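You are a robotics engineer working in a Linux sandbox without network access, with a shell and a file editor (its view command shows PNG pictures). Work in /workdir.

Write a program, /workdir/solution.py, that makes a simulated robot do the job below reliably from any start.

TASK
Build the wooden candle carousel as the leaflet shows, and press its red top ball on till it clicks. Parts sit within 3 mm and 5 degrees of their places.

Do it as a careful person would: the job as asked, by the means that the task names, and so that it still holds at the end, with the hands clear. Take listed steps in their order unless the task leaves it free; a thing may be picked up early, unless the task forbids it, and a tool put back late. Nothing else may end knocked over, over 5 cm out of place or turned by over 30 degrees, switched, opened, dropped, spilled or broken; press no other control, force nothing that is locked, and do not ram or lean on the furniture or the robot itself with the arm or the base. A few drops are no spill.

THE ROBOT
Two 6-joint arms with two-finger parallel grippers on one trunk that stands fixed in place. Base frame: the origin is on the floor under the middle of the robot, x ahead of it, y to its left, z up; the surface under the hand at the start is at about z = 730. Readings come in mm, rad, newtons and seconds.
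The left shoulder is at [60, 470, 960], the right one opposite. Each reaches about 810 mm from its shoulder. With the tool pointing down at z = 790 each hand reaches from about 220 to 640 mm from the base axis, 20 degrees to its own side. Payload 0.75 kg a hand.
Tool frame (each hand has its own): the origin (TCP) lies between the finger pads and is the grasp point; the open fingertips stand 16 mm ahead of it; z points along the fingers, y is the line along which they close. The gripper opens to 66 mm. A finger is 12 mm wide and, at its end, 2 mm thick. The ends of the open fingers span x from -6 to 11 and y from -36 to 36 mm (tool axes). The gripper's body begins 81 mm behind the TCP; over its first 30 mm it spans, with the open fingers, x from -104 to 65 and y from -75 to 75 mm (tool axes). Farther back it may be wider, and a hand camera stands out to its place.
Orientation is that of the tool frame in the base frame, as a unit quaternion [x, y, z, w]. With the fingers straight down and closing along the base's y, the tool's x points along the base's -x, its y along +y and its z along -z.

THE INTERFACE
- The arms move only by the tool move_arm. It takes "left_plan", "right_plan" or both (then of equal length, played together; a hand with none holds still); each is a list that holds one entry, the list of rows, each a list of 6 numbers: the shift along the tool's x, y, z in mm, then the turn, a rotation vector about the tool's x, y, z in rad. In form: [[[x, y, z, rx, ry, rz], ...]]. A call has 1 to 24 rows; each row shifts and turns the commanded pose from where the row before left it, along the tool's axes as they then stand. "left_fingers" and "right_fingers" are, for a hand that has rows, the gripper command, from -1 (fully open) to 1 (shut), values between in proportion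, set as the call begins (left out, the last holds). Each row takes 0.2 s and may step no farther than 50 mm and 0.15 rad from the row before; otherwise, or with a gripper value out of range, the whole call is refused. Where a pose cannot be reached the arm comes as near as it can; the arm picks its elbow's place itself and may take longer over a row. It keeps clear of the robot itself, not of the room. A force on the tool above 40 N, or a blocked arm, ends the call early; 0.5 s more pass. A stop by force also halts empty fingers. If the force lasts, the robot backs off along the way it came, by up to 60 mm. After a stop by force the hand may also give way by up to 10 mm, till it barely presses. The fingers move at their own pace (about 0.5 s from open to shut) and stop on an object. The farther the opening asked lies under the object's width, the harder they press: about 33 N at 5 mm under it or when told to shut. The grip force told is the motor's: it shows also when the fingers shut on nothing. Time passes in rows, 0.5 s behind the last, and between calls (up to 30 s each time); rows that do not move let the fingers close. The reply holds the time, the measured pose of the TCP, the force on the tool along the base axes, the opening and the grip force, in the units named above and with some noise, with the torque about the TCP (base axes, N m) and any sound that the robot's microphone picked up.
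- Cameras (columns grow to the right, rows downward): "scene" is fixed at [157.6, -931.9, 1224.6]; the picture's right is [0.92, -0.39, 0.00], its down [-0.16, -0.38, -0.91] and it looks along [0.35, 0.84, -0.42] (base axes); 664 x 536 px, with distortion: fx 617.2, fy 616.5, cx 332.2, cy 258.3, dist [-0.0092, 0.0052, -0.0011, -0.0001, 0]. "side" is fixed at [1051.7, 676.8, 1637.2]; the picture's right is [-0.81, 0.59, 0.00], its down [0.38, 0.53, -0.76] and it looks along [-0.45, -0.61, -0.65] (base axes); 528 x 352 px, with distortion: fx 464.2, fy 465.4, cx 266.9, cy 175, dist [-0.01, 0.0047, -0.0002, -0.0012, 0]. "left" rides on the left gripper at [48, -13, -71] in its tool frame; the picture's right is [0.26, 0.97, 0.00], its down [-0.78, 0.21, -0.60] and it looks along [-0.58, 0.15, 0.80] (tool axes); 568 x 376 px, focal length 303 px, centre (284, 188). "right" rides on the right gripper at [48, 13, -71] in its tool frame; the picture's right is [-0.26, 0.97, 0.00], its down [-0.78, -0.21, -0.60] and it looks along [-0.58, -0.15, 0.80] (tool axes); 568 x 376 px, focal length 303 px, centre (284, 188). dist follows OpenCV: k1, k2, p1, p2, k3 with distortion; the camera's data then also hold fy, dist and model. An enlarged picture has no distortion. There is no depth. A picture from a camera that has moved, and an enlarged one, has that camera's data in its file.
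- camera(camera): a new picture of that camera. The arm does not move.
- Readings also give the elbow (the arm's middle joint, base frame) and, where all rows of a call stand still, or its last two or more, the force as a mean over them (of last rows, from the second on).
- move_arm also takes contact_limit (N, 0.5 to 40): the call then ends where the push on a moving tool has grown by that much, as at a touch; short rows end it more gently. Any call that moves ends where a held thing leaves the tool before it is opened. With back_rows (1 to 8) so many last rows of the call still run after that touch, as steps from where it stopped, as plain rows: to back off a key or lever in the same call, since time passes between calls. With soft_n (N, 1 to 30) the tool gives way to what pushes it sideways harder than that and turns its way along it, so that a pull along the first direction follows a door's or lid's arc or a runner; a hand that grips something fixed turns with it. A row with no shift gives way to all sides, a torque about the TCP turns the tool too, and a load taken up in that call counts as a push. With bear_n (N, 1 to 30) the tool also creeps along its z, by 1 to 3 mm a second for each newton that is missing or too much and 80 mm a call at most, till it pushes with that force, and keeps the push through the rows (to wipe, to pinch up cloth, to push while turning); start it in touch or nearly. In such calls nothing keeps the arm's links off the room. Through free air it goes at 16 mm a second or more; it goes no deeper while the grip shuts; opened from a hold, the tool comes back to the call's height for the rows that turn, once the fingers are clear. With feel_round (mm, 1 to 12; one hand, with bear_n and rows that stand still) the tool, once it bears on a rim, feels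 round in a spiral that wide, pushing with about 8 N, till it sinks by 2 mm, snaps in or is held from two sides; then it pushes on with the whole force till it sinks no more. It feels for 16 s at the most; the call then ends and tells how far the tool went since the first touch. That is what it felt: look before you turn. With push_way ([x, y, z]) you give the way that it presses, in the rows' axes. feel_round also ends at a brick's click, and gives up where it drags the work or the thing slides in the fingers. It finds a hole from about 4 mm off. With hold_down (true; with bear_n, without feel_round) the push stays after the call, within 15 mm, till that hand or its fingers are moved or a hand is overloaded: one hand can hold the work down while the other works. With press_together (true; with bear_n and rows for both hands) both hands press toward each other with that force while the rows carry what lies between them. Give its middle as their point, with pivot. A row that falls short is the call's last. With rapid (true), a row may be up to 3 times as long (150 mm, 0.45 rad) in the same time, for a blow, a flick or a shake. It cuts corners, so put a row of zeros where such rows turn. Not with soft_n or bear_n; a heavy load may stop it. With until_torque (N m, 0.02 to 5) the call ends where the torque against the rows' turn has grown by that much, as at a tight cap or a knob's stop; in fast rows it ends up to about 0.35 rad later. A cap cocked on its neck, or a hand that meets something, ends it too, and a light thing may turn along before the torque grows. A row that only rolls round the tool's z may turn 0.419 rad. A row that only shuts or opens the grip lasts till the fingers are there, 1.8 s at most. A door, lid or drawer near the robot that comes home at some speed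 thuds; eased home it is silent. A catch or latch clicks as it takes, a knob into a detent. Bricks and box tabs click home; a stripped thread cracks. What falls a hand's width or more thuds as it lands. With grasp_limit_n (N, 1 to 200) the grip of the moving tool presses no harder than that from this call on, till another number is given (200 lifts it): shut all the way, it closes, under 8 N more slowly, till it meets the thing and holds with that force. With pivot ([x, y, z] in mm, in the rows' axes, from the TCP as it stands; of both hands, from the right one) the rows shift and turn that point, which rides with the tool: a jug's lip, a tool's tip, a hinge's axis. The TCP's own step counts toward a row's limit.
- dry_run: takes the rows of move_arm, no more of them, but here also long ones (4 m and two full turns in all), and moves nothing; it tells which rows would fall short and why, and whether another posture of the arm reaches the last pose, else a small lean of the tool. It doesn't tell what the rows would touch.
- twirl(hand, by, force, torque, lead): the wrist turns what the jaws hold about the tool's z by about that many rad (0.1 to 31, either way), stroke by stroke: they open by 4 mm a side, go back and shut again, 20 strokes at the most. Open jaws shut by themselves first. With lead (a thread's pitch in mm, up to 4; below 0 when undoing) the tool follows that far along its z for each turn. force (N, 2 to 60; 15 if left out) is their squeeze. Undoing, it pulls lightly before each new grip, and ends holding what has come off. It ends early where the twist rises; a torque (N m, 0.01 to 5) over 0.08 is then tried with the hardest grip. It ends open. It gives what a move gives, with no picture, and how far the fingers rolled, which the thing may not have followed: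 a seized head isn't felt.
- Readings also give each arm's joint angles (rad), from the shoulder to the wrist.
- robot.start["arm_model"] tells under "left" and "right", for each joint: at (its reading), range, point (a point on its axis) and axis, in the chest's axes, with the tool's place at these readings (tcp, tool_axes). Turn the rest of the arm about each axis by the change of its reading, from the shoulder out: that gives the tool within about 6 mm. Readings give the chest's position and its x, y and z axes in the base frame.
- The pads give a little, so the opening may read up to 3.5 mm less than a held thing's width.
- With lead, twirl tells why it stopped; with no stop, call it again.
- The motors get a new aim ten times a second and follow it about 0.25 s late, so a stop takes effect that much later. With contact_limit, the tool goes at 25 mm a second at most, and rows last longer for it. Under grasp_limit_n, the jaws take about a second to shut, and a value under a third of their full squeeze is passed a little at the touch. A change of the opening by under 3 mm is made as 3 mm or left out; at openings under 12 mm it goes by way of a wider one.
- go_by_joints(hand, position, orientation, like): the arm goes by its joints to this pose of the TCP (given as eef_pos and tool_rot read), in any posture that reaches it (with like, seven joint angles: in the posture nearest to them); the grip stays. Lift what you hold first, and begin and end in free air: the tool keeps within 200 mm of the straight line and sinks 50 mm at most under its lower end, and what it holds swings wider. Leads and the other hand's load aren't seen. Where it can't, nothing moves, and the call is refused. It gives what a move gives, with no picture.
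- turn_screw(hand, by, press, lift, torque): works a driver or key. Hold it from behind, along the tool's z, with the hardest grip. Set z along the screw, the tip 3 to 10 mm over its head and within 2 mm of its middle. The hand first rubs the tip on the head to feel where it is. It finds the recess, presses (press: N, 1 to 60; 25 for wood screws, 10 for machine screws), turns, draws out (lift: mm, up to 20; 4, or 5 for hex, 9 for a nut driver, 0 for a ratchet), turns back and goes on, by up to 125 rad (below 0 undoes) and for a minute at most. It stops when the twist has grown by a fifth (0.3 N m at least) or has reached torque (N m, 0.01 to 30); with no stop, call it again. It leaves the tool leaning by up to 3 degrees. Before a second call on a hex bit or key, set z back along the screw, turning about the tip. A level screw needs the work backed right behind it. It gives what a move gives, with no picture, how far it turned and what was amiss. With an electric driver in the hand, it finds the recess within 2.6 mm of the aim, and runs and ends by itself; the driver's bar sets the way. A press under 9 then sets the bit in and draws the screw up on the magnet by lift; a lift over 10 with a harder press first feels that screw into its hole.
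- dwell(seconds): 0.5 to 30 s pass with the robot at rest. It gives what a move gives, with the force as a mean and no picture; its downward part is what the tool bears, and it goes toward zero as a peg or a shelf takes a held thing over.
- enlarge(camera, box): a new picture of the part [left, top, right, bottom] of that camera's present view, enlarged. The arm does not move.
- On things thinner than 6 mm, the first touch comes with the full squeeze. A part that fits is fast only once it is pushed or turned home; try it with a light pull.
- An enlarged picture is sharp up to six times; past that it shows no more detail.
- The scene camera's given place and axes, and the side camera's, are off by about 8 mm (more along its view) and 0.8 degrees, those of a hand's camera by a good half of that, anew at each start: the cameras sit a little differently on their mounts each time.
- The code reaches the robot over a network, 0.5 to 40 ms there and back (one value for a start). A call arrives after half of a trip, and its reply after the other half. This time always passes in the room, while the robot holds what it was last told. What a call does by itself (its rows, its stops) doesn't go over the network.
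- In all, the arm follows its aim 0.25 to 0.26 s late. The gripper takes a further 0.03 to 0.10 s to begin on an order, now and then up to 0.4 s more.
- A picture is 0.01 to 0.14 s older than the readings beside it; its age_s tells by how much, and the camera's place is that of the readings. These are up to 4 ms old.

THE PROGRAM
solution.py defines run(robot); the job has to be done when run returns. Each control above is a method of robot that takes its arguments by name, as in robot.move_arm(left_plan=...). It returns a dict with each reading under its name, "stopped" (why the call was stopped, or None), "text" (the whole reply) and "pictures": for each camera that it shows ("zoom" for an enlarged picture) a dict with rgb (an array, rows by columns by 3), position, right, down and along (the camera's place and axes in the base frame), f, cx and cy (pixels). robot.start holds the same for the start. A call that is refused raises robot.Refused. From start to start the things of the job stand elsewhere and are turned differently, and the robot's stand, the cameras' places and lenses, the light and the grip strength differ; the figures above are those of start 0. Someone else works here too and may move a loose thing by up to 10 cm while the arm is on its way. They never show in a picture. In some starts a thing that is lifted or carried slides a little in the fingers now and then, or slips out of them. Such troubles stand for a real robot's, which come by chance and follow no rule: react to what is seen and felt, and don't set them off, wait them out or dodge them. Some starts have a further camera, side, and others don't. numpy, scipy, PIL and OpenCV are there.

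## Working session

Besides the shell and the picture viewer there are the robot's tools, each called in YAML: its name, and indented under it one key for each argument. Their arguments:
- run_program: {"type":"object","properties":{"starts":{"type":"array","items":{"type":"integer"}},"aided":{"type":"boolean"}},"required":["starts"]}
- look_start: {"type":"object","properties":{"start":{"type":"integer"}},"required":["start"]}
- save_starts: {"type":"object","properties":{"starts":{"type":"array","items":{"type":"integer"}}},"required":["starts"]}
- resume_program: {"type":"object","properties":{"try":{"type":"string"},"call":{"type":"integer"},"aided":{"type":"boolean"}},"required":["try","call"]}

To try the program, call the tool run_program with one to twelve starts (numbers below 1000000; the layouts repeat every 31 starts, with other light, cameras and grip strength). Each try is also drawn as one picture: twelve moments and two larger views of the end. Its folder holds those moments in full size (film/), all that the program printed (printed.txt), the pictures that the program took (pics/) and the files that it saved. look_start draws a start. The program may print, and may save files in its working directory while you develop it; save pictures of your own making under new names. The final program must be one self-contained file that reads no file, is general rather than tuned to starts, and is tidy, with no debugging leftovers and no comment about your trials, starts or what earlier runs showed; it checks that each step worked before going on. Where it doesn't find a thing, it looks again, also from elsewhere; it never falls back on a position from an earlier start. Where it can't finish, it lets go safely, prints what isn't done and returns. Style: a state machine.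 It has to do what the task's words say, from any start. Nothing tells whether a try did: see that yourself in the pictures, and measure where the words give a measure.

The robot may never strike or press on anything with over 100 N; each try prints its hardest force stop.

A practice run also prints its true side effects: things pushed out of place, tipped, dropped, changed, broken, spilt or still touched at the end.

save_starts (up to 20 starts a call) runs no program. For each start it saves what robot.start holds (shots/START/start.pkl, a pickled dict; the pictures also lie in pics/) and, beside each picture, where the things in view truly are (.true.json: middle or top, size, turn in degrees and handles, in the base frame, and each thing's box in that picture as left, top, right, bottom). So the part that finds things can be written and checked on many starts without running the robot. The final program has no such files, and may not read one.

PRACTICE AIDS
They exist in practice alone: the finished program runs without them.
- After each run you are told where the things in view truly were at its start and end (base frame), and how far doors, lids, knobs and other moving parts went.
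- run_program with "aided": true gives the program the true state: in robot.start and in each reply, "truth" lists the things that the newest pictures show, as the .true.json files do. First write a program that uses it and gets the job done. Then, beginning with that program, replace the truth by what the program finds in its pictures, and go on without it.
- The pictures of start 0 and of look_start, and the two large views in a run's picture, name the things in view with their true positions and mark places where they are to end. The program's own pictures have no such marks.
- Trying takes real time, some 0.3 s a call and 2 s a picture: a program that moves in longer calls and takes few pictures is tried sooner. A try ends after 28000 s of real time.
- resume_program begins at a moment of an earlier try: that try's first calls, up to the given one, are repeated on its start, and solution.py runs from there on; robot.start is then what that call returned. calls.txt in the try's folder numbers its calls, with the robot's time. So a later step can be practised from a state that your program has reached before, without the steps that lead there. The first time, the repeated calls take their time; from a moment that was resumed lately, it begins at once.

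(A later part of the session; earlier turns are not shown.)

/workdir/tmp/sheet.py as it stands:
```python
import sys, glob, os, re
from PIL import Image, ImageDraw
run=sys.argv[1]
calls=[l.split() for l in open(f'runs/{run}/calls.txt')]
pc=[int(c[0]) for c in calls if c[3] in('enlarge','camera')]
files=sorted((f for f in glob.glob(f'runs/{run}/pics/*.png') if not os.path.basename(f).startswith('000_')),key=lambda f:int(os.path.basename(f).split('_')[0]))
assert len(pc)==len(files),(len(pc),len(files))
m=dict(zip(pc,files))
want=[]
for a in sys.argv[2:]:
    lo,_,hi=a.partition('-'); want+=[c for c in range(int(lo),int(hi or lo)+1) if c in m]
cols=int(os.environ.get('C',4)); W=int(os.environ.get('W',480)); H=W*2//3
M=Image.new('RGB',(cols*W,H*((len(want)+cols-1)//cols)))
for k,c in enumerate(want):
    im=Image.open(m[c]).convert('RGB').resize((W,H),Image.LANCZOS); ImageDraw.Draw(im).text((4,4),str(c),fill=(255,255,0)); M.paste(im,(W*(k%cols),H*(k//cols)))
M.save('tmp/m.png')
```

View /workdir/runs/056_start51/film.png

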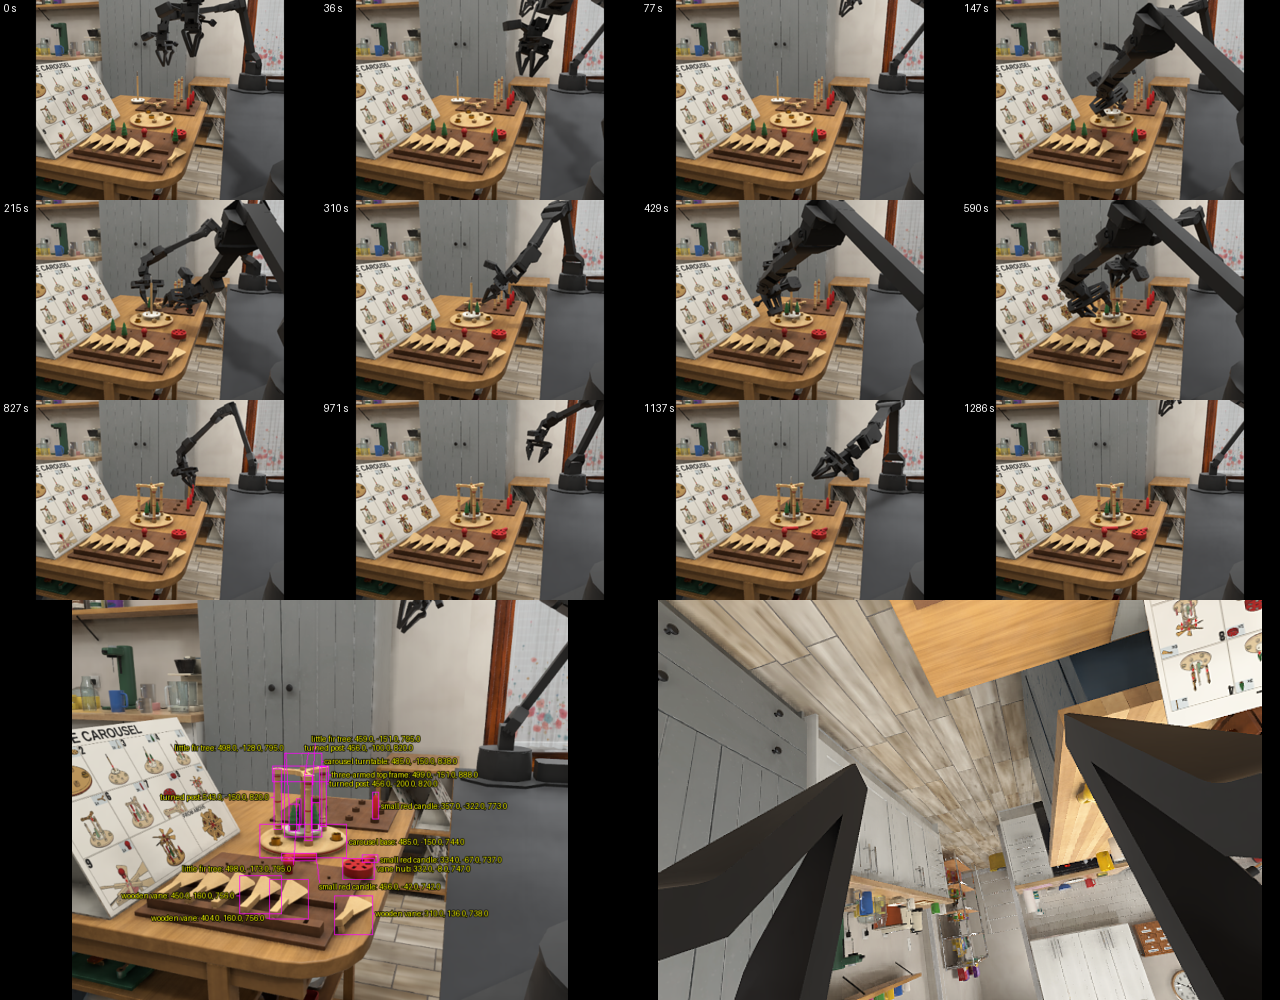

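```bash
cd /workdir && awk '$2>740 {printf "%s:%s:%s ", $1,$2,substr($4,1,2)}' runs/056_start51/calls.txt | fold -w 220; cat dev/k_job.py
```

```text
736:741.1:mo 737:743.0:mo 738:744.1:dw 739:745.1:dw 740:745.2:en 741:745.2:en 742:745.3:en 743:745.5:en 744:745.5:en 745:745.6:en 746:778.8:mo 747:779.8:dw 748:780.9:dw 749:780.9:en 750:781.0:en 751:781.0:en 752:781.1:en
 753:783.3:mo 754:784.7:mo 755:785.5:mo 756:786.2:mo 757:787.0:mo 758:788.5:mo 759:790.0:mo 760:791.1:dw 761:791.1:en 762:791.2:en 763:791.2:en 764:791.4:en 765:793.0:mo 766:826.9:mo 767:833.5:mo 768:838.4:mo 769:843.9:m
o 770:844.6:mo 771:845.6:dw 772:846.7:dw 773:846.7:en 774:846.8:en 775:846.8:en 776:847.0:en 777:847.0:en 778:847.2:en 779:849.7:mo 780:851.1:mo 781:852.6:mo 782:858.5:mo 783:860.5:mo 784:861.5:dw 785:862.6:dw 786:862.6:
en 787:862.8:en 788:862.8:en 789:863.0:en 790:865.5:dw 791:866.5:dw 792:872.5:mo 793:874.1:mo 794:875.1:dw 795:876.1:dw 796:877.8:mo 797:883.8:mo 798:885.3:mo 799:887.3:mo 800:889.0:mo 801:890.8:mo 802:890.8:en 803:890.9
:en 804:892.0:dw 805:893.0:dw 806:893.1:en 807:893.1:en 808:893.2:en 809:895.3:dw 810:896.3:dw 811:897.7:mo 812:899.2:mo 813:900.3:dw 814:901.3:dw 815:902.2:mo 816:903.3:mo 817:904.9:mo 818:910.3:mo 819:911.0:mo 820:916.
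4:mo 821:919.5:mo 822:919.5:en 823:919.6:en 824:919.7:en 825:919.8:en 826:919.9:en 827:919.9:en 828:920.0:en 829:920.1:en 830:920.2:en 831:920.2:en 832:920.3:en 833:920.4:en 834:925.9:mo 835:926.9:mo 836:927.9:dw 837:928
.9:dw 838:929.0:en 839:929.0:en 840:932.8:mo 841:933.8:dw 842:934.8:dw 843:934.9:en 844:934.9:en 845:939.5:mo 846:940.6:dw 847:941.6:dw 848:941.6:en 849:941.7:en 850:945.1:mo 851:946.1:dw 852:947.2:dw 853:947.2:en 854:94
7.2:en 855:953.7:mo 856:955.2:mo 857:960.0:mo 858:961.0:dw 859:962.0:dw 860:962.1:en 861:962.1:en 862:965.8:mo 863:966.8:dw 864:966.9:en 865:966.9:en 866:970.6:mo 867:971.6:dw 868:972.7:dw 869:972.7:en 870:972.8:en 871:9
78.5:mo 872:979.5:dw 873:980.5:dw 874:980.6:en 875:980.6:en 876:987.1:mo 877:988.8:mo 878:1021.8:mo 879:1022.8:dw 880:1023.8:dw 881:1024.8:dw 882:1024.9:en 883:1025.0:en 884:1025.0:en 885:1025.1:en 886:1026.8:mo 887:1028
.2:mo 888:1029.0:mo 889:1030.5:mo 890:1032.0:mo 891:1033.1:dw 892:1034.1:dw 893:1034.1:en 894:1034.2:en 895:1034.3:en 896:1034.3:en 897:1036.9:mo 898:1072.0:mo 899:1075.9:mo 900:1081.3:mo 901:1082.0:mo 902:1083.1:dw 903:
1084.1:dw 904:1084.1:en 905:1084.2:en 906:1084.3:en 907:1084.4:en 908:1084.5:en 909:1084.7:en 910:1087.2:mo 911:1088.5:mo 912:1090.1:mo 913:1096.0:mo 914:1098.1:mo 915:1099.2:dw 916:1100.2:dw 917:1101.8:mo 918:1107.8:mo 
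919:1109.3:mo 920:1111.1:mo 921:1112.8:mo 922:1114.6:mo 923:1114.6:en 924:1114.7:en 925:1115.8:dw 926:1116.8:dw 927:1116.9:en 928:1117.0:en 929:1118.7:dw 930:1119.8:dw 931:1125.7:mo 932:1127.3:mo 933:1127.3:en 934:1127.4
:en 935:1136.5:mo 936:1141.5:mo 937:1142.5:dw 938:1143.5:dw 939:1143.6:en 940:1143.7:en 941:1143.7:en 942:1143.8:en 943:1147.1:mo 944:1148.8:mo 945:1150.8:mo 946:1151.8:dw 947:1152.8:dw 948:1157.4:mo 949:1162.7:mo 950:11
65.9:mo 951:1165.9:en 952:1166.0:en 953:1166.1:en 954:1166.2:en 955:1166.2:en 956:1166.3:en 957:1166.4:en 958:1166.4:en 959:1166.5:en 960:1166.6:en 961:1166.6:en 962:1166.7:en 963:1171.3:mo 964:1172.3:dw 965:1173.4:dw 96
6:1173.4:en 967:1173.4:en 968:1178.9:mo 969:1180.0:dw 970:1181.0:dw 971:1181.0:en 972:1181.1:en 973:1184.4:mo 974:1185.4:dw 975:1186.4:dw 976:1186.5:en 977:1186.5:en 978:1192.4:mo 979:1193.4:dw 980:1194.5:dw 981:1194.5:e
n 982:1194.5:en 983:1200.0:mo 984:1203.6:mo 985:1204.6:dw 986:1205.6:dw 987:1205.7:en 988:1205.7:en 989:1209.4:mo 990:1210.5:dw 991:1210.5:en 992:1210.5:en 993:1213.8:mo 994:1214.8:dw 995:1214.9:en 996:1214.9:en 997:1217
.9:mo 998:1219.0:dw 999:1220.0:dw 1000:1220.0:en 1001:1220.1:en 1002:1226.0:mo 1003:1260.2:mo 1004:1261.2:dw 1005:1262.2:dw 1006:1262.3:en 1007:1262.3:en 1008:1262.4:en 1009:1262.5:en 1010:1265.0:mo 1011:1266.5:mo 1012:1
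268.1:mo 1013:1269.6:mo 1014:1271.3:mo 1015:1272.8:mo 1016:1274.3:mo 1017:1275.9:mo 1018:1277.5:mo 1019:1279.4:mo 1020:1281.3:mo 1021:1285.6:mo 1022:1286.3:mo 

# ---------------------------------------------------------------- the job

# Rounds of places to look at, beside the base and for the left hand; the right hand takes their mirror images.
OUTLOOKS = [[(-20, 180, 0), (90, 300, 0), (-110, 300, 0), (60, 60, 0)],
            [(-170, 120, 0), (-60, 430, 0), (150, 150, 0), (-40, 30, 0)],
            [(-170, 380, 0), (120, 430, 0), (200, 20, 0), (0, 250, 0)]]
ASKEW = {"post": 2.2 * DEG, "ball": 2.2 * DEG, None: 3 * DEG}      # before these steps, and at the end, the rotors are set straight
PATIENCE = 7                  # setbacks in a row, and turns of a rotor, before it stops trying
HANDOVERS = 3                 # of one part, before it is laid down instead


class Job:
    """The state machine: each state does its step, checks it, and names the next state."""

    def __init__(self, robot):
        self.room, self.state = Room(robot), "survey"
        self.plan = None                               # what the next state is to carry out
        self.setback = None                            # the latest thing that went wrong
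        self.setbacks = self.turns = self.best = 0     # counted since the work last got further than ever
        self.handovers = 0                             # since the latest part was taken up
        self.spurned = []                              # poses of the tool from which a grasp has failed
        self.surveyed = self.inspected = False

    def run(self):
        while self.state:
            checkpoint(self)  #dev
            try:
                self.state = getattr(self, self.state)()
            except Exception as setback:
                note("SETBACK", setback); trace(setback)  #dev
                self.setback, self.setbacks = setback, self.setbacks + 1
                self.state = "give_up" if self.setbacks > PATIENCE else "recover" if self.surveyed else "survey"

    def look_from_above(self, outlooks):
        room, views = self.room, []
        for arm, side in zip(room.arms, (1, -1)):
            for x, y, z in outlooks:
                views += room.overlook(arm, apply(room.base.T, [x, side * y, z]))
            room.travel(arm, REST, OPEN)
        return views

    # ---- states

    def survey(self):
        """Finds where the cameras, the base and the trays are."""
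        room = self.room
        for arm in room.arms:
            found = room.find_mount(arm)
            arm.follow(np.linspace(arm.q, REST, 10))
            if not found:
                raise Setback(f"the {arm.hand} camera does not show the fingers")
        cameras = [Body(name, None, picture_pose(picture)) for name, picture in room.lenses.items() if name not in HANDS]
        leading = cameras.pop(self.setbacks % len(cameras))
        if room.find_base(leading) < GONE:
            raise Setback("the base is not to be found")
        room.fixed = [leading] + [camera for camera in cameras if room.place_camera(camera) > GONE]
        room.place_furniture(room.fixed_survey())
        self.surveyed = True
        return "search"

    def search(self):
        """Looks the table over, and from further places as long as a part is missing."""
        room, latest = self.room, []
        for arm in room.arms:
            room.travel(arm, REST, OPEN)
        room.follow_base()
        for tray in TRAYS:
            room.follow(room.furniture[tray], room.lying_on(room.furniture[tray]), FOUND)
        fixed = room.fixed_survey()
        Search(room, fixed).check_holders()
        for outlooks, enough in zip(OUTLOOKS, np.linspace(SURE, FOUND + 0.05, len(OUTLOOKS))):
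            earlier, latest = latest, self.look_from_above(outlooks)
            search = Search(room, fixed + earlier + latest)
            search.review()
            missing = search.run(enough)
            note("missing", missing)  #dev
            if not missing:
                break
        return "choose"

    def choose(self):
        """Picks the next step of the leaflet, and the way to do it."""
        room, places = self.room, self.room.open_places()
        kind = places[0].kind if places else None
        if len(PLACES) - len(places) > self.best:
            self.best, self.setbacks, self.turns, self.spurned = len(PLACES) - len(places), 0, 0, []
        if kind is None and not room.clicked:
            return "press"
        for rotor in room.built("hub") + room.built("turntable"):
            if abs(room.askew(rotor)) > ASKEW.get(kind, np.inf) and self.plan_turn(rotor, -room.askew(rotor)):
                return "turn"
        if kind is None:
            return "finish" if self.inspected else "inspect"
        self.inspected = False
        loose = [part for part in room.parts if part.name == kind and not part.place]
        if not loose:
            raise Setback(f"a {kind} is not to be found")
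        _, self.plan, angle = Planner(room, kind, self.turns < PATIENCE).best_pick(loose, self.spurned)
        note("plan", kind, _, self.plan and self.plan.arm.hand, self.plan and tilt_of(self.plan), angle / DEG, self.plan and (np.arcsin(self.plan.T[2, 1]) / DEG, self.plan.opened - self.plan.width, self.plan.part.up[2]))  #dev
        if self.plan is None:
            raise Setback(f"no way to take the {kind}")
        return "turn" if angle and self.plan_turn(room.built(places[0].host)[0], angle) else "fetch"

    def plan_turn(self, rotor, angle):
        angle, hold = best_stroke(self.room, rotor, angle) if self.turns < PATIENCE else (0, None)
        if hold is not None:
            self.plan, self.turns = (rotor, angle, hold), self.turns + 1
        return hold is not None

    def turn(self):
        turn_rotor(self.room, *self.plan)
        self.inspected = False
        return "choose"

    def fetch(self):
        self.spurned, self.handovers = self.spurned + [self.plan.tool], 0
        grasp(self.room, self.plan)
        lift(self.room, self.plan)
        return "carry"

    def carry(self):
        """Decides where the held part goes next, now that it is seen how it lies in the hand."""
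        room = self.room
        arm = next(arm for arm in room.arms if arm.held)
        planner = Planner(room, arm.held.name)
        cost, place, turned = planner.best_seat(arm)
        _, hold, posture, onward = planner.best_handover([(0, arm.hold)], min(cost, DETOUR_COST))
        note("carry", cost, _, hold and tilt_of(onward))  #dev
        if hold is not None and self.handovers < HANDOVERS:
            self.plan, self.handovers = (hold, posture, onward), self.handovers + 1
            return "hand_over"
        if cost > DETOUR_COST:
            return "put_aside"
        self.plan = Fitting(room, arm, place, turned)
        return "fit"

    def hand_over(self):
        hand_over(self.room, *self.plan)
        return "carry"

    def fit(self):
        self.plan.run()
        self.plan.leave()
        return "choose"

    def press(self):
        press_ball(self.room, self.room.built("ball")[0])
        self.inspected = False
        return "choose"

    def put_aside(self):
        """Lays down what is held, to take it anew."""
        for arm in self.room.arms:
            if arm.hold:
                kind = arm.held.name
                lay_down(self.room, arm.hold)
                raise Setback(f"the {kind} had to be laid down")

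    def recover(self):
        """Gets the hands free after a setback, and finds out what they still hold."""
        room = self.room
        room.keep_still()
        for arm in room.arms:
            if arm.hold and arm.width < arm.hold.width - 6:
                room.parts.remove(arm.held)
                arm.hold = None
        if isinstance(self.setback, Stopped):
            self.setback.arm.retreat()
        for arm in sorted(room.arms, key=lambda arm: arm.hold is not None):
            room.come_clear(arm)
        for arm in room.arms:
            if arm.hold:
                room.follow_base()
                if self.setbacks % 3 == 0:
                    return "put_aside"
                Look(room, [arm], arm.held, arm.held.middle).fit_held(arm)
                return "carry"
        return "choose" if isinstance(self.setback, Blocked) and self.setbacks % 3 else "search"

    def inspect(self):
        """Looks the finished carousel over."""
        room = self.room
        views = self.look_from_above([(0, 30, 150), (0, 30, 60)])
        Search(room, views + [room.shoot(camera, apply(room.base.T, 100 * Z), 130) for camera in room.fixed]).review()
        self.inspected = True
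        if room.open_places():
            raise Setback(f"a {room.open_places()[0].kind} does not sit in its place")
        return "choose"

    def finish(self):
        for arm in self.room.arms:
            self.room.travel(arm, REST, OPEN)
        print("The carousel is built, and its top ball has clicked on.")

    def give_up(self):
        """Lets go of what is held, clears the hands and tells what is left to do."""
        room = self.room
        for arm in room.arms if self.surveyed else ():
            for step in (lambda: arm.hold and lay_down(room, arm.hold), lambda: room.come_clear(arm), lambda: room.travel(arm, REST)):
                try:
                    step()
                except Exception as setback:
                    print("Could not clear the", arm.hand, "hand:", setback)
        undone = [f"a {place.kind}" for place in room.open_places()] + ["the ball's click"] * (not room.clicked)
        print(f"Stopped, as {self.setback}. Not done:", ", ".join(undone or ["the last check"]))


def run(robot):
    Job(robot).run()
```

```bash
cd /workdir && cat dev/j_skill.py
```

```text
# ---------------------------------------------------------------- looking closely

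SWINGS = [(0, 0.25), (0.4, 0), (0, 0.5), (0.9, 0), (1.5, 0)]       # of a held part: between the pads, and as they straighten it


class Look:
    """Pictures of a part and a spot by it from the fixed cameras and some hands, and what they tell."""

    def __init__(self, room, arms, part, spot):
        room.keep_still()
        self.room, self.part, self.bodies = room, part, room.bodies()
        before_look(room, arms, part, spot)  #dev
        self.others = [body for body in self.bodies if body is not part and all(body is not arm.held for arm in room.arms)]
        radius = part.shape.radius + np.linalg.norm(part.middle - spot) / 3 + 25
        self.views, self.cameras = room.fixed_views((2 * part.middle + spot) / 3, radius, apply(part.T, part.shape.skin[::5]), [part])
        self.wide, self.hands = list(self.views), {arm: arm.camera() for arm in arms}
        for arm in sorted(arms, key=lambda arm: arm.held is not part):
            prior = self.hands[arm]
            wide = room.shoot(prior.body)
            locate(wide, self.others + [part] * (arm.held is not part), prior, self.bodies, np.any(arm.touch_up != np.eye(4)))
            if arm.held is part:
                part.T = prior.body.T @ inv(arm.mount) @ arm.grip
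            self.views += [wide] + [room.shoot(prior.body, spot, 45)] * bool(room.framed(prior.body, spot))
            self.wide.append(wide)
            self.cameras.append(prior)

    def fit(self, *priors):
        """Fits the part within the first of its priors that serves, and all else with it; tells whether it is there."""
        room, part, best = self.room, self.part, (-1, None, None)
        rotors = [rotor for rotor in room.built("turntable") + room.built("hub") if rotor is not part]
        for rotor in rotors:
            rocked, before = room.leeway(rotor, 0.06, 0.15, part), rotor.T
            share, length = agreement(self.views, rocked.group, self.bodies)
            if share < 0.8:
                hunt(self.wide, rocked.group, rocked, self.bodies, 1600)
                refine(self.views, rocked.group, [rocked], self.bodies, (10, 5))
                if (agreement(self.views, rocked.group, self.bodies)[0] - share) * length < 40:
                    rocked.put(before)
        for prior in priors:
            hunt(self.wide, prior.group, prior, self.bodies, 1600)
            refine(self.views, prior.group, [prior], self.bodies, (10, 5))
            share = agreement(self.views, prior.group, self.bodies)[0]
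            best = max(best, (share - 0.05 * (prior is not priors[0]), part.T, prior), key=first)
            if best[0] > SURE:
                break
        prior = best[2]
        prior.put(best[1])
        work = [Prior(room.base, FLAT, 0.015 * UPRIGHT, riders=[rider for rider in room.fast_on(room.base) if rider is not part])]
        work += [room.leeway(rotor, 0.01, 0.06, part) for rotor in rotors]
        for tray in map(room.furniture.get, TRAYS):
            work.append(Prior(tray, 0.5 * FLAT, 0.003 * UPRIGHT, riders=[rider for rider in room.lying_on(tray) if rider is not part]))
        refine(self.views, self.others + [part], self.cameras + work + [prior], self.bodies, (8, 4, 3))
        looked(self)  #dev
        if agreement(self.views, prior.group, self.bodies)[0] < FOUND:
            return False
        if self.belied([room.base]) and not room.follow_base():
            raise Setback("the base is no longer where it was")
        for arm, camera in self.hands.items():
            own = [view for view in self.wide if view.camera is camera.body]
            if agreement(own, self.others + [part], self.bodies)[0] > FOUND:
                arm.sighted(camera)
            if arm.held is part:
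                arm.hold.T = inv(part.T) @ arm.tool
        return True

    def fit_held(self, arm):
        """Finds the part where it now lies between the fingers, also if it has slid or swung there."""
        part, before = self.part, self.part.T
        tool = before @ arm.hold.T
        pad, axes = apply(tool, arm.hold.pad), tool[:3, :3]
        across = before[:3, 0] if part.name == "vane" else unit(np.cross(axes[:, 1], part.up))
        priors = [Prior(part, [2, 1.5, 2], [0.025, 0.06, 0.025], pad, axes)]
        for swung, rolled in [(0, 0)] + [(side * a, side * b) for a, b in SWINGS for side in (-1, 1)]:
            part.T = nudged(before, np.r_[0, 0, 0, swung * axes[:, 1] + rolled * across], pad)
            priors.append(Prior(part, [7, 2, 7], [0.06, 0.2, 0.06], pad, axes))
        part.T = before
        if not self.fit(*priors):
            raise Setback(f"the {part.name} is not in the {arm.hand} hand as it should be")

    def right_way_up(self, arm):
        right_way_up(self.views, self.part, self.bodies)
        arm.hold.T = inv(self.part.T) @ arm.tool

    def raised(self, tray, spot):
        """Whether a tray has been drawn up from the table at a spot. If it has only slid, that is noted."""
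        before, group = tray.T, [tray] + self.room.lying_on(tray)
        flat = agreement(self.wide, group, self.bodies)[0]
        if flat > 0.78:
            return False
        prior = Prior(tray, [2, 2, 1], [0.035, 0.035, 0.01], tray.p + 130 * unit((tray.p - spot) * FLAT), riders=group[1:])
        hunt(self.wide, group, prior, self.bodies, 2400)
        refine(self.wide, group, [prior], self.bodies, (10, 5))
        step = step_between(before, tray.T, spot) * (agreement(self.wide, group, self.bodies)[0] > flat + 0.08)
        note("raised?", flat, agreement(self.wide, group, self.bodies)[0], step[:3].round(1))  #dev
        prior.put(nudged(before, step * [1, 1, 0, 0, 0, 1], spot))
        return step[2] > 3.5

    def belied(self, bodies):
        """Those of the bodies that the pictures should show well, and that none of them does."""
        gone = []
        for body in bodies:
            shares, lengths = np.array([agreement([view], [body], self.bodies) for view in self.wide]).T
            if lengths.sum() > body.shape.radius * 2 + 100 and shares @ lengths < GONE * lengths.sum():
                gone += [body] * bool(np.all(shares[lengths > 100] < SURE))
        return gone


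def watch(room, arm, spot, points, tools):
    """Takes a hand to where its camera sees the points by a spot, clear of the other at work. Tells if it could."""
    worker = room.other(arm)
    busy = np.vstack([np.c_[worker.points(q, OPEN / 2), RADII] for q in worker.solve(np.array(tools))])
    q, eyes, cost = room.viewpoints(arm, spot + 8 * Z, [150, 200, 270], [10, 25, 40, 55])
    camera = Body(arm.hand, None, arm.tool @ arm.mount)
    if angle_between(spot - camera.p, camera.T[:3, :3] @ SIGHT) < 0.2:
        q, eyes, cost = np.vstack([q, arm.q]), np.vstack([eyes, camera.p]), np.r_[cost, -0.5]
    across = unit((eyes - spot)[:, :2]) @ unit(((tools[0] @ worker.mount)[:3, 3] - spot)[:2])
    cost += np.linalg.norm(eyes - spot, axis=1) / 200 + 0.6 * across ** 2 + 0.15 * abs(q - arm.q).max(1)
    order = np.argsort(cost)[:400]
    space = Space(room, arm)
    space.spheres = busy[np.isfinite(busy).all(1)]
    order = order[space.clearance(q[order], arm.width) > 18]
    bodies = [body for body in room.bodies() if body is not worker.held]
    seen = {}
    for k in order:
        eye = tuple(eyes[k].round())
        if eye not in seen:
            seen[eye] = room.in_sight(eyes[k], points, busy[:len(RADII)], bodies)
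        cost[k] += 4 * (1 - seen[eye])
    for k in order[np.argsort(cost[order])][:5]:
        try:
            if np.any(q[k] != arm.q):
                room.travel(arm, q[k], ways=WAYS[:1])
            return True
        except Blocked:
            continue
    return False


# ---------------------------------------------------------------- handling

def approach(room, hold):
    """Brings the open fingers round a part that lies, sits or is held out, steering by the cameras."""
    arm, part, other = hold.arm, hold.part, room.other(hold.arm)
    passed = other.held is part
    room.bodies()
    room.travel(arm, arm.solve(hold.tool @ pose(-STAND_OFF * Z)), hold.opened, alone=not passed)
    look = Look(room, [arm, other] if passed else [arm], part, apply(hold.tool, hold.pad))
    if passed:
        look.fit_held(other)
    elif not look.fit(Prior(part, 1.5, 0.02), Prior(part, [5, 5, 2], 0.08)):
        raise Setback(f"the {part.name} is no longer where it was")
    pad = apply(hold.tool, hold.pad)
    arm.reach(hold.tool @ pose(-18 * Z), pad - 18 * hold.tool[:3, 2], 2.5)
    arm.reach(hold.tool, pad, 1.2)
    note("at grasp", miss(arm.tool, hold.tool, pad))  #dev


def grasp(room, hold):
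    approach(room, hold)
    hold.arm.fingers(0, 4)
    note("width", hold.arm.width, "of", hold.width)  #dev
    if not hold.width - 5 < hold.arm.width < hold.width + 2.5:
        let_go(room, hold)
        raise Setback(f"the {hold.arm.hand} hand missed the {hold.part.name}")


def let_go(room, hold):
    """Opens a hand and draws it back from a part."""
    arm = hold.arm
    room.bodies()
    arm.hold = None
    arm.fingers(hold.opened, 3)
    arm.glide(arm.tool @ pose(-STAND_OFF * Z), 8.0)


def lift(room, hold):
    """Raises a grasped part out of where it lay, and sees that it has come alone and how it hangs in the hand.

    A vane is rocked on the way out, as its peg binds in the rack when it is drawn the least bit askew."""
    arm, part, start = hold.arm, hold.part, hold.arm.tool
    arm.hold, part.place = hold, None
    spot, share, racked = part.p, np.linspace(0, 1, 25)[1:], room.racked(part)
    if racked:
        rocking = np.c_[1.8 * np.sin(8 * np.pi * share), 0.8 * np.minimum(2 * share, 1), 1.2 * np.sin(6 * np.pi * share)] * DEG
        arm.follow(arm.solve(nudged(start, np.c_[np.outer(15 * share, Z), rocking @ part.T[:3, :3].T], spot - 5 * Z)), 0.9, False)
    else:
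        arm.glide(shifted(start, 15 * Z), 4.0)
    look = Look(room, [arm], part, part.middle + 15 * Z)
    stuck, expected = racked and look.raised(room.furniture["rack tray"], spot), part.p
    if not stuck:
        look.fit_held(arm)
    if stuck or racked and part.p[2] < expected[2] - 5:
        arm.glide(start, 4.0, free=False)
        let_go(room, hold)
        raise Setback(f"the {part.name} sticks in its holder")
    look.right_way_up(arm)
    arm.glide(shifted(arm.tool, (LIFT - 15) * Z), 10.0)


def hand_over(room, hold, posture, onward):
    """Passes a part from one hand to the other."""
    room.travel(hold.arm, posture, alone=True)
    grasp(room, onward)
    onward.arm.hold = onward
    let_go(room, hold)
    look = Look(room, room.arms, hold.part, hold.part.middle)
    look.fit_held(onward.arm)
    look.right_way_up(onward.arm)


def lay_down(room, hold):
    """Lays a held part on a tray."""
    arm, part, tool = hold.arm, hold.part, best_lay(room, hold)
    lowest = apply(tool @ arm.grip, part.shape.skin)[:, 2].min()
    room.travel(arm, arm.solve(shifted(tool, LIFT * Z)), alone=True)
    room.bodies()
    with suppress(Setback):
        Look(room, [arm], part, part.middle).fit(Prior(part, 2, 0.05))
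    arm.glide(shifted(arm.tool, (lowest - apply(part.T, part.shape.skin)[:, 2].min()) * Z), 4.0, free=False)
    let_go(room, hold)


def turn_rotor(room, rotor, angle, hold):
    """Turns the turntable or the hub. A vane is only cradled, so that the hand cannot lift it from its slot."""
    arm, sweep = hold.arm, angle
    room.travel(room.other(arm), REST)
    if hold.part.name == "vane":
        approach(room, hold)
        arm.fingers(hold.width + 2.5, 3)
        sweep += np.sign(angle) * 1.25 / np.linalg.norm((apply(arm.tool, hold.pad) - rotor.p)[:2])
    else:
        grasp(room, hold)
    steps = np.outer(np.linspace(0, sweep, 25)[1:], np.r_[0, 0, 0, Z])
    arm.follow(arm.solve(nudged(arm.tool, steps, rotor.p)), 6.0)
    room.spin(rotor, angle)
    let_go(room, hold)
    if not Look(room, [arm], rotor, rotor.middle).fit(room.leeway(rotor, 0.03, 0.1), room.leeway(rotor, 0.03, 0.35)):
        raise Setback(f"the {rotor.name} is not turned as it should be")
    note("EV turned", angle / DEG, [room.askew(r) / DEG for r in room.built("turntable") + room.built("hub")])  #dev


def press_ball(room, ball):
    """Presses on the ball from above, ever harder, till it clicks."""
    arm, rest = best_press(room, ball)
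    room.travel(arm, arm.solve(shifted(rest @ pose(-25 * Z), 15 * Z)), PARTED, alone=True)
    before = ball.middle
    if not Look(room, [arm], ball, ball.middle).fit(Prior(ball, 1.5, 0.04)):
        raise Setback("the ball is no longer where it was")
    rest, top = shifted(rest, ball.middle - before), apply(ball.T, 31 * Z)
    arm.reach(shifted(rest, 8 * Z), top + 8 * Z, 2.0)
    arm.reach(shifted(rest, 2.5 * Z), top + 2.5 * Z, 1.0)
    for force in (3, 7, 11, 15, 19, 23, 27, 31):
        drift = apply(arm.tool @ inv(rest), top) - top
        if not room.clicked and np.linalg.norm(drift) < 6:
            with suppress(Stopped):
                arm.push(-force * Z, top, shifted(rest, drift[2] * Z))
            note("press", force, miss(arm.tool, rest, top))  #dev
    arm.glide(shifted(arm.tool, 25 * Z), 6.0)
    if not room.clicked:
        raise Setback("the ball does not click")


FEET = {"frame": polar(SOCKET_RING, THIRDS), "vane": np.array([[-5.0, 0, -11], [5, 0, -11]])}     # what has to find a hole
PUSHES = {"tree": [], "vane": [2, 4], "ball": [2, 4]}                                           # what it is given where it sticks (N)


class Fitting:
    """Builds the part in a hand into a place, with the other hand looking on."""

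    def __init__(self, room, arm, place, turned):
        self.room, self.arm, self.place, self.turned = room, arm, place, turned
        self.hold, self.part, self.eyes = arm.hold, arm.held, [arm]
        self.feet = FEET.get(place.kind, np.zeros((1, 3)))
        self.pushes = list(PUSHES.get(place.kind, [3, 6, 12, 22]))
        self.enough = 2.5 if place.kind in ("tree", "ball") else 1.0       # from this height it drops home

    def target(self, height):
        return self.room.upright_seat(self.place, height) @ self.turned

    def tool(self, height):
        return self.target(height) @ self.hold.T

    def foot(self, height):
        return apply(self.target(height), self.feet.mean(0))

    def misses(self):
        self.room.bodies()
        return apply(inv(self.room.seat(self.place) @ self.turned) @ self.part.T, self.feet) - self.feet

    @property
    def aside(self):
        return np.linalg.norm(self.misses()[:, :2], axis=1).max()

    @property
    def height(self):
        return self.misses()[:, 2].mean()

    @property
    def home(self):
        return self.height < self.enough and self.aside < 2

    @property
    def astray(self):
        """Whether the part has swung so far in the fingers that the way in has to be planned anew."""
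        postures = self.arm.solve(np.array([self.tool(0), self.tool(self.place.depth + 4)]))
        return angle_between(self.part.up, Z) > 9 * DEG or not np.isfinite(self.arm.strain(postures)).all()

    def look(self):
        Look(self.room, self.eyes, self.part, self.foot(self.place.gates[-1])).fit_held(self.arm)
        note("  seen", miss(self.part.T, self.target(self.height), self.foot(self.height)), self.aside, self.height, "host tilt", angle_between(self.room.seat(self.place)[:3, 2], Z) / DEG)  #dev

    def step(self, height, free):
        self.arm.edge(self.tool(height), self.foot(height), free)
        self.room.keep_still()
        note("  step", height, self.aside, self.height)  #dev

    def arrive(self):
        room, arm, top = self.room, self.arm, self.place.depth + HOVER
        room.travel(arm, arm.solve(self.tool(top)), alone=True)
        mouth = self.foot(self.place.gates[-1])
        points = mouth + np.vstack([polar(7, SIXTHS, z) for z in (2, 10, 20)])
        tools = [self.tool(self.place.depth), self.tool(top), self.tool(0), self.tool(0) @ pose(-STAND_OFF * Z)]
        if watch(room, room.other(arm), mouth, points, tools):
            self.eyes = room.arms
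        room.sounds.clear()

    def slack(self, gate):
        """How far aside the part may be at a gate: more once it has begun to enter."""
        return 0.7 if self.height > gate - 1.5 else 1.4

    def thread(self, gate):
        """Brings the part in line just over a gate; if it was seen close to that, goes on through."""
        near = self.height < gate + 7 and self.aside < 2
        for _ in range(6):
            if self.height > gate + 5.5:
                self.step(max(self.height - 8, gate + 3), True)
        for _ in range(4):
            if self.aside > self.slack(gate):
                self.step(np.clip(self.height, gate + 2, gate + 4), self.height > gate + 1)
        for _ in range(3):
            if near and self.aside < self.slack(gate) + 0.6 and self.height > gate - 2.5:
                self.step(min(self.height - 4, gate - 3.5), False)

    def sink(self):
        """Lowers the threaded part, and pushes it where it sticks."""
        stalls = 0
        while stalls < 2 and self.height > self.enough and self.aside < 2.5:
            before = self.height
            self.step(max(before - 4, self.enough - 2), False)
            stalls += self.height > before - 0.7
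        if self.pushes and not self.home and (stalls == 2 or self.height <= self.enough):
            note("push", self.pushes[0])  #dev
            self.arm.push(-self.pushes.pop(0) * Z, self.foot(self.height))

    def run(self):
        self.arrive()
        for _ in range(16):
            self.look()
            gates = [gate for gate in self.place.gates if gate < self.height + 2.5]
            if self.home:
                return
            if self.astray:
                raise Setback(f"the {self.part.name} has shifted in the hand")
            if gates or self.aside > 2.5:
                self.thread(max(gates, default=self.place.gates[-1]))
            else:
                self.sink()
        raise Setback(f"the {self.part.name} does not go in")

    def leave(self):
        """Lets go, and checks that the part sits and that the rest has stayed."""
        room, part = self.room, self.part
        let_go(room, self.hold)
        part.place = self.place
        look = Look(room, self.eyes, part, part.p)
        there = look.fit(Prior(part, 1.5, 0.04), Prior(part, 4, 0.15))
        note("built", miss(inv(room.seat(self.place) @ self.turned) @ part.T, np.eye(4), np.zeros(3)), there)  #dev
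        if not there or not room.sits(part, self.place):
            raise Setback(f"the {part.name} does not sit in its place")
        for other in look.belied(room.riders(room.base)):
            raise Setback(f"a {other.name} is no longer where it was")
```

```bash
cd /workdir && ./py tmp/sheet.py 056_start51 773-808
```

```text
(no output)
```

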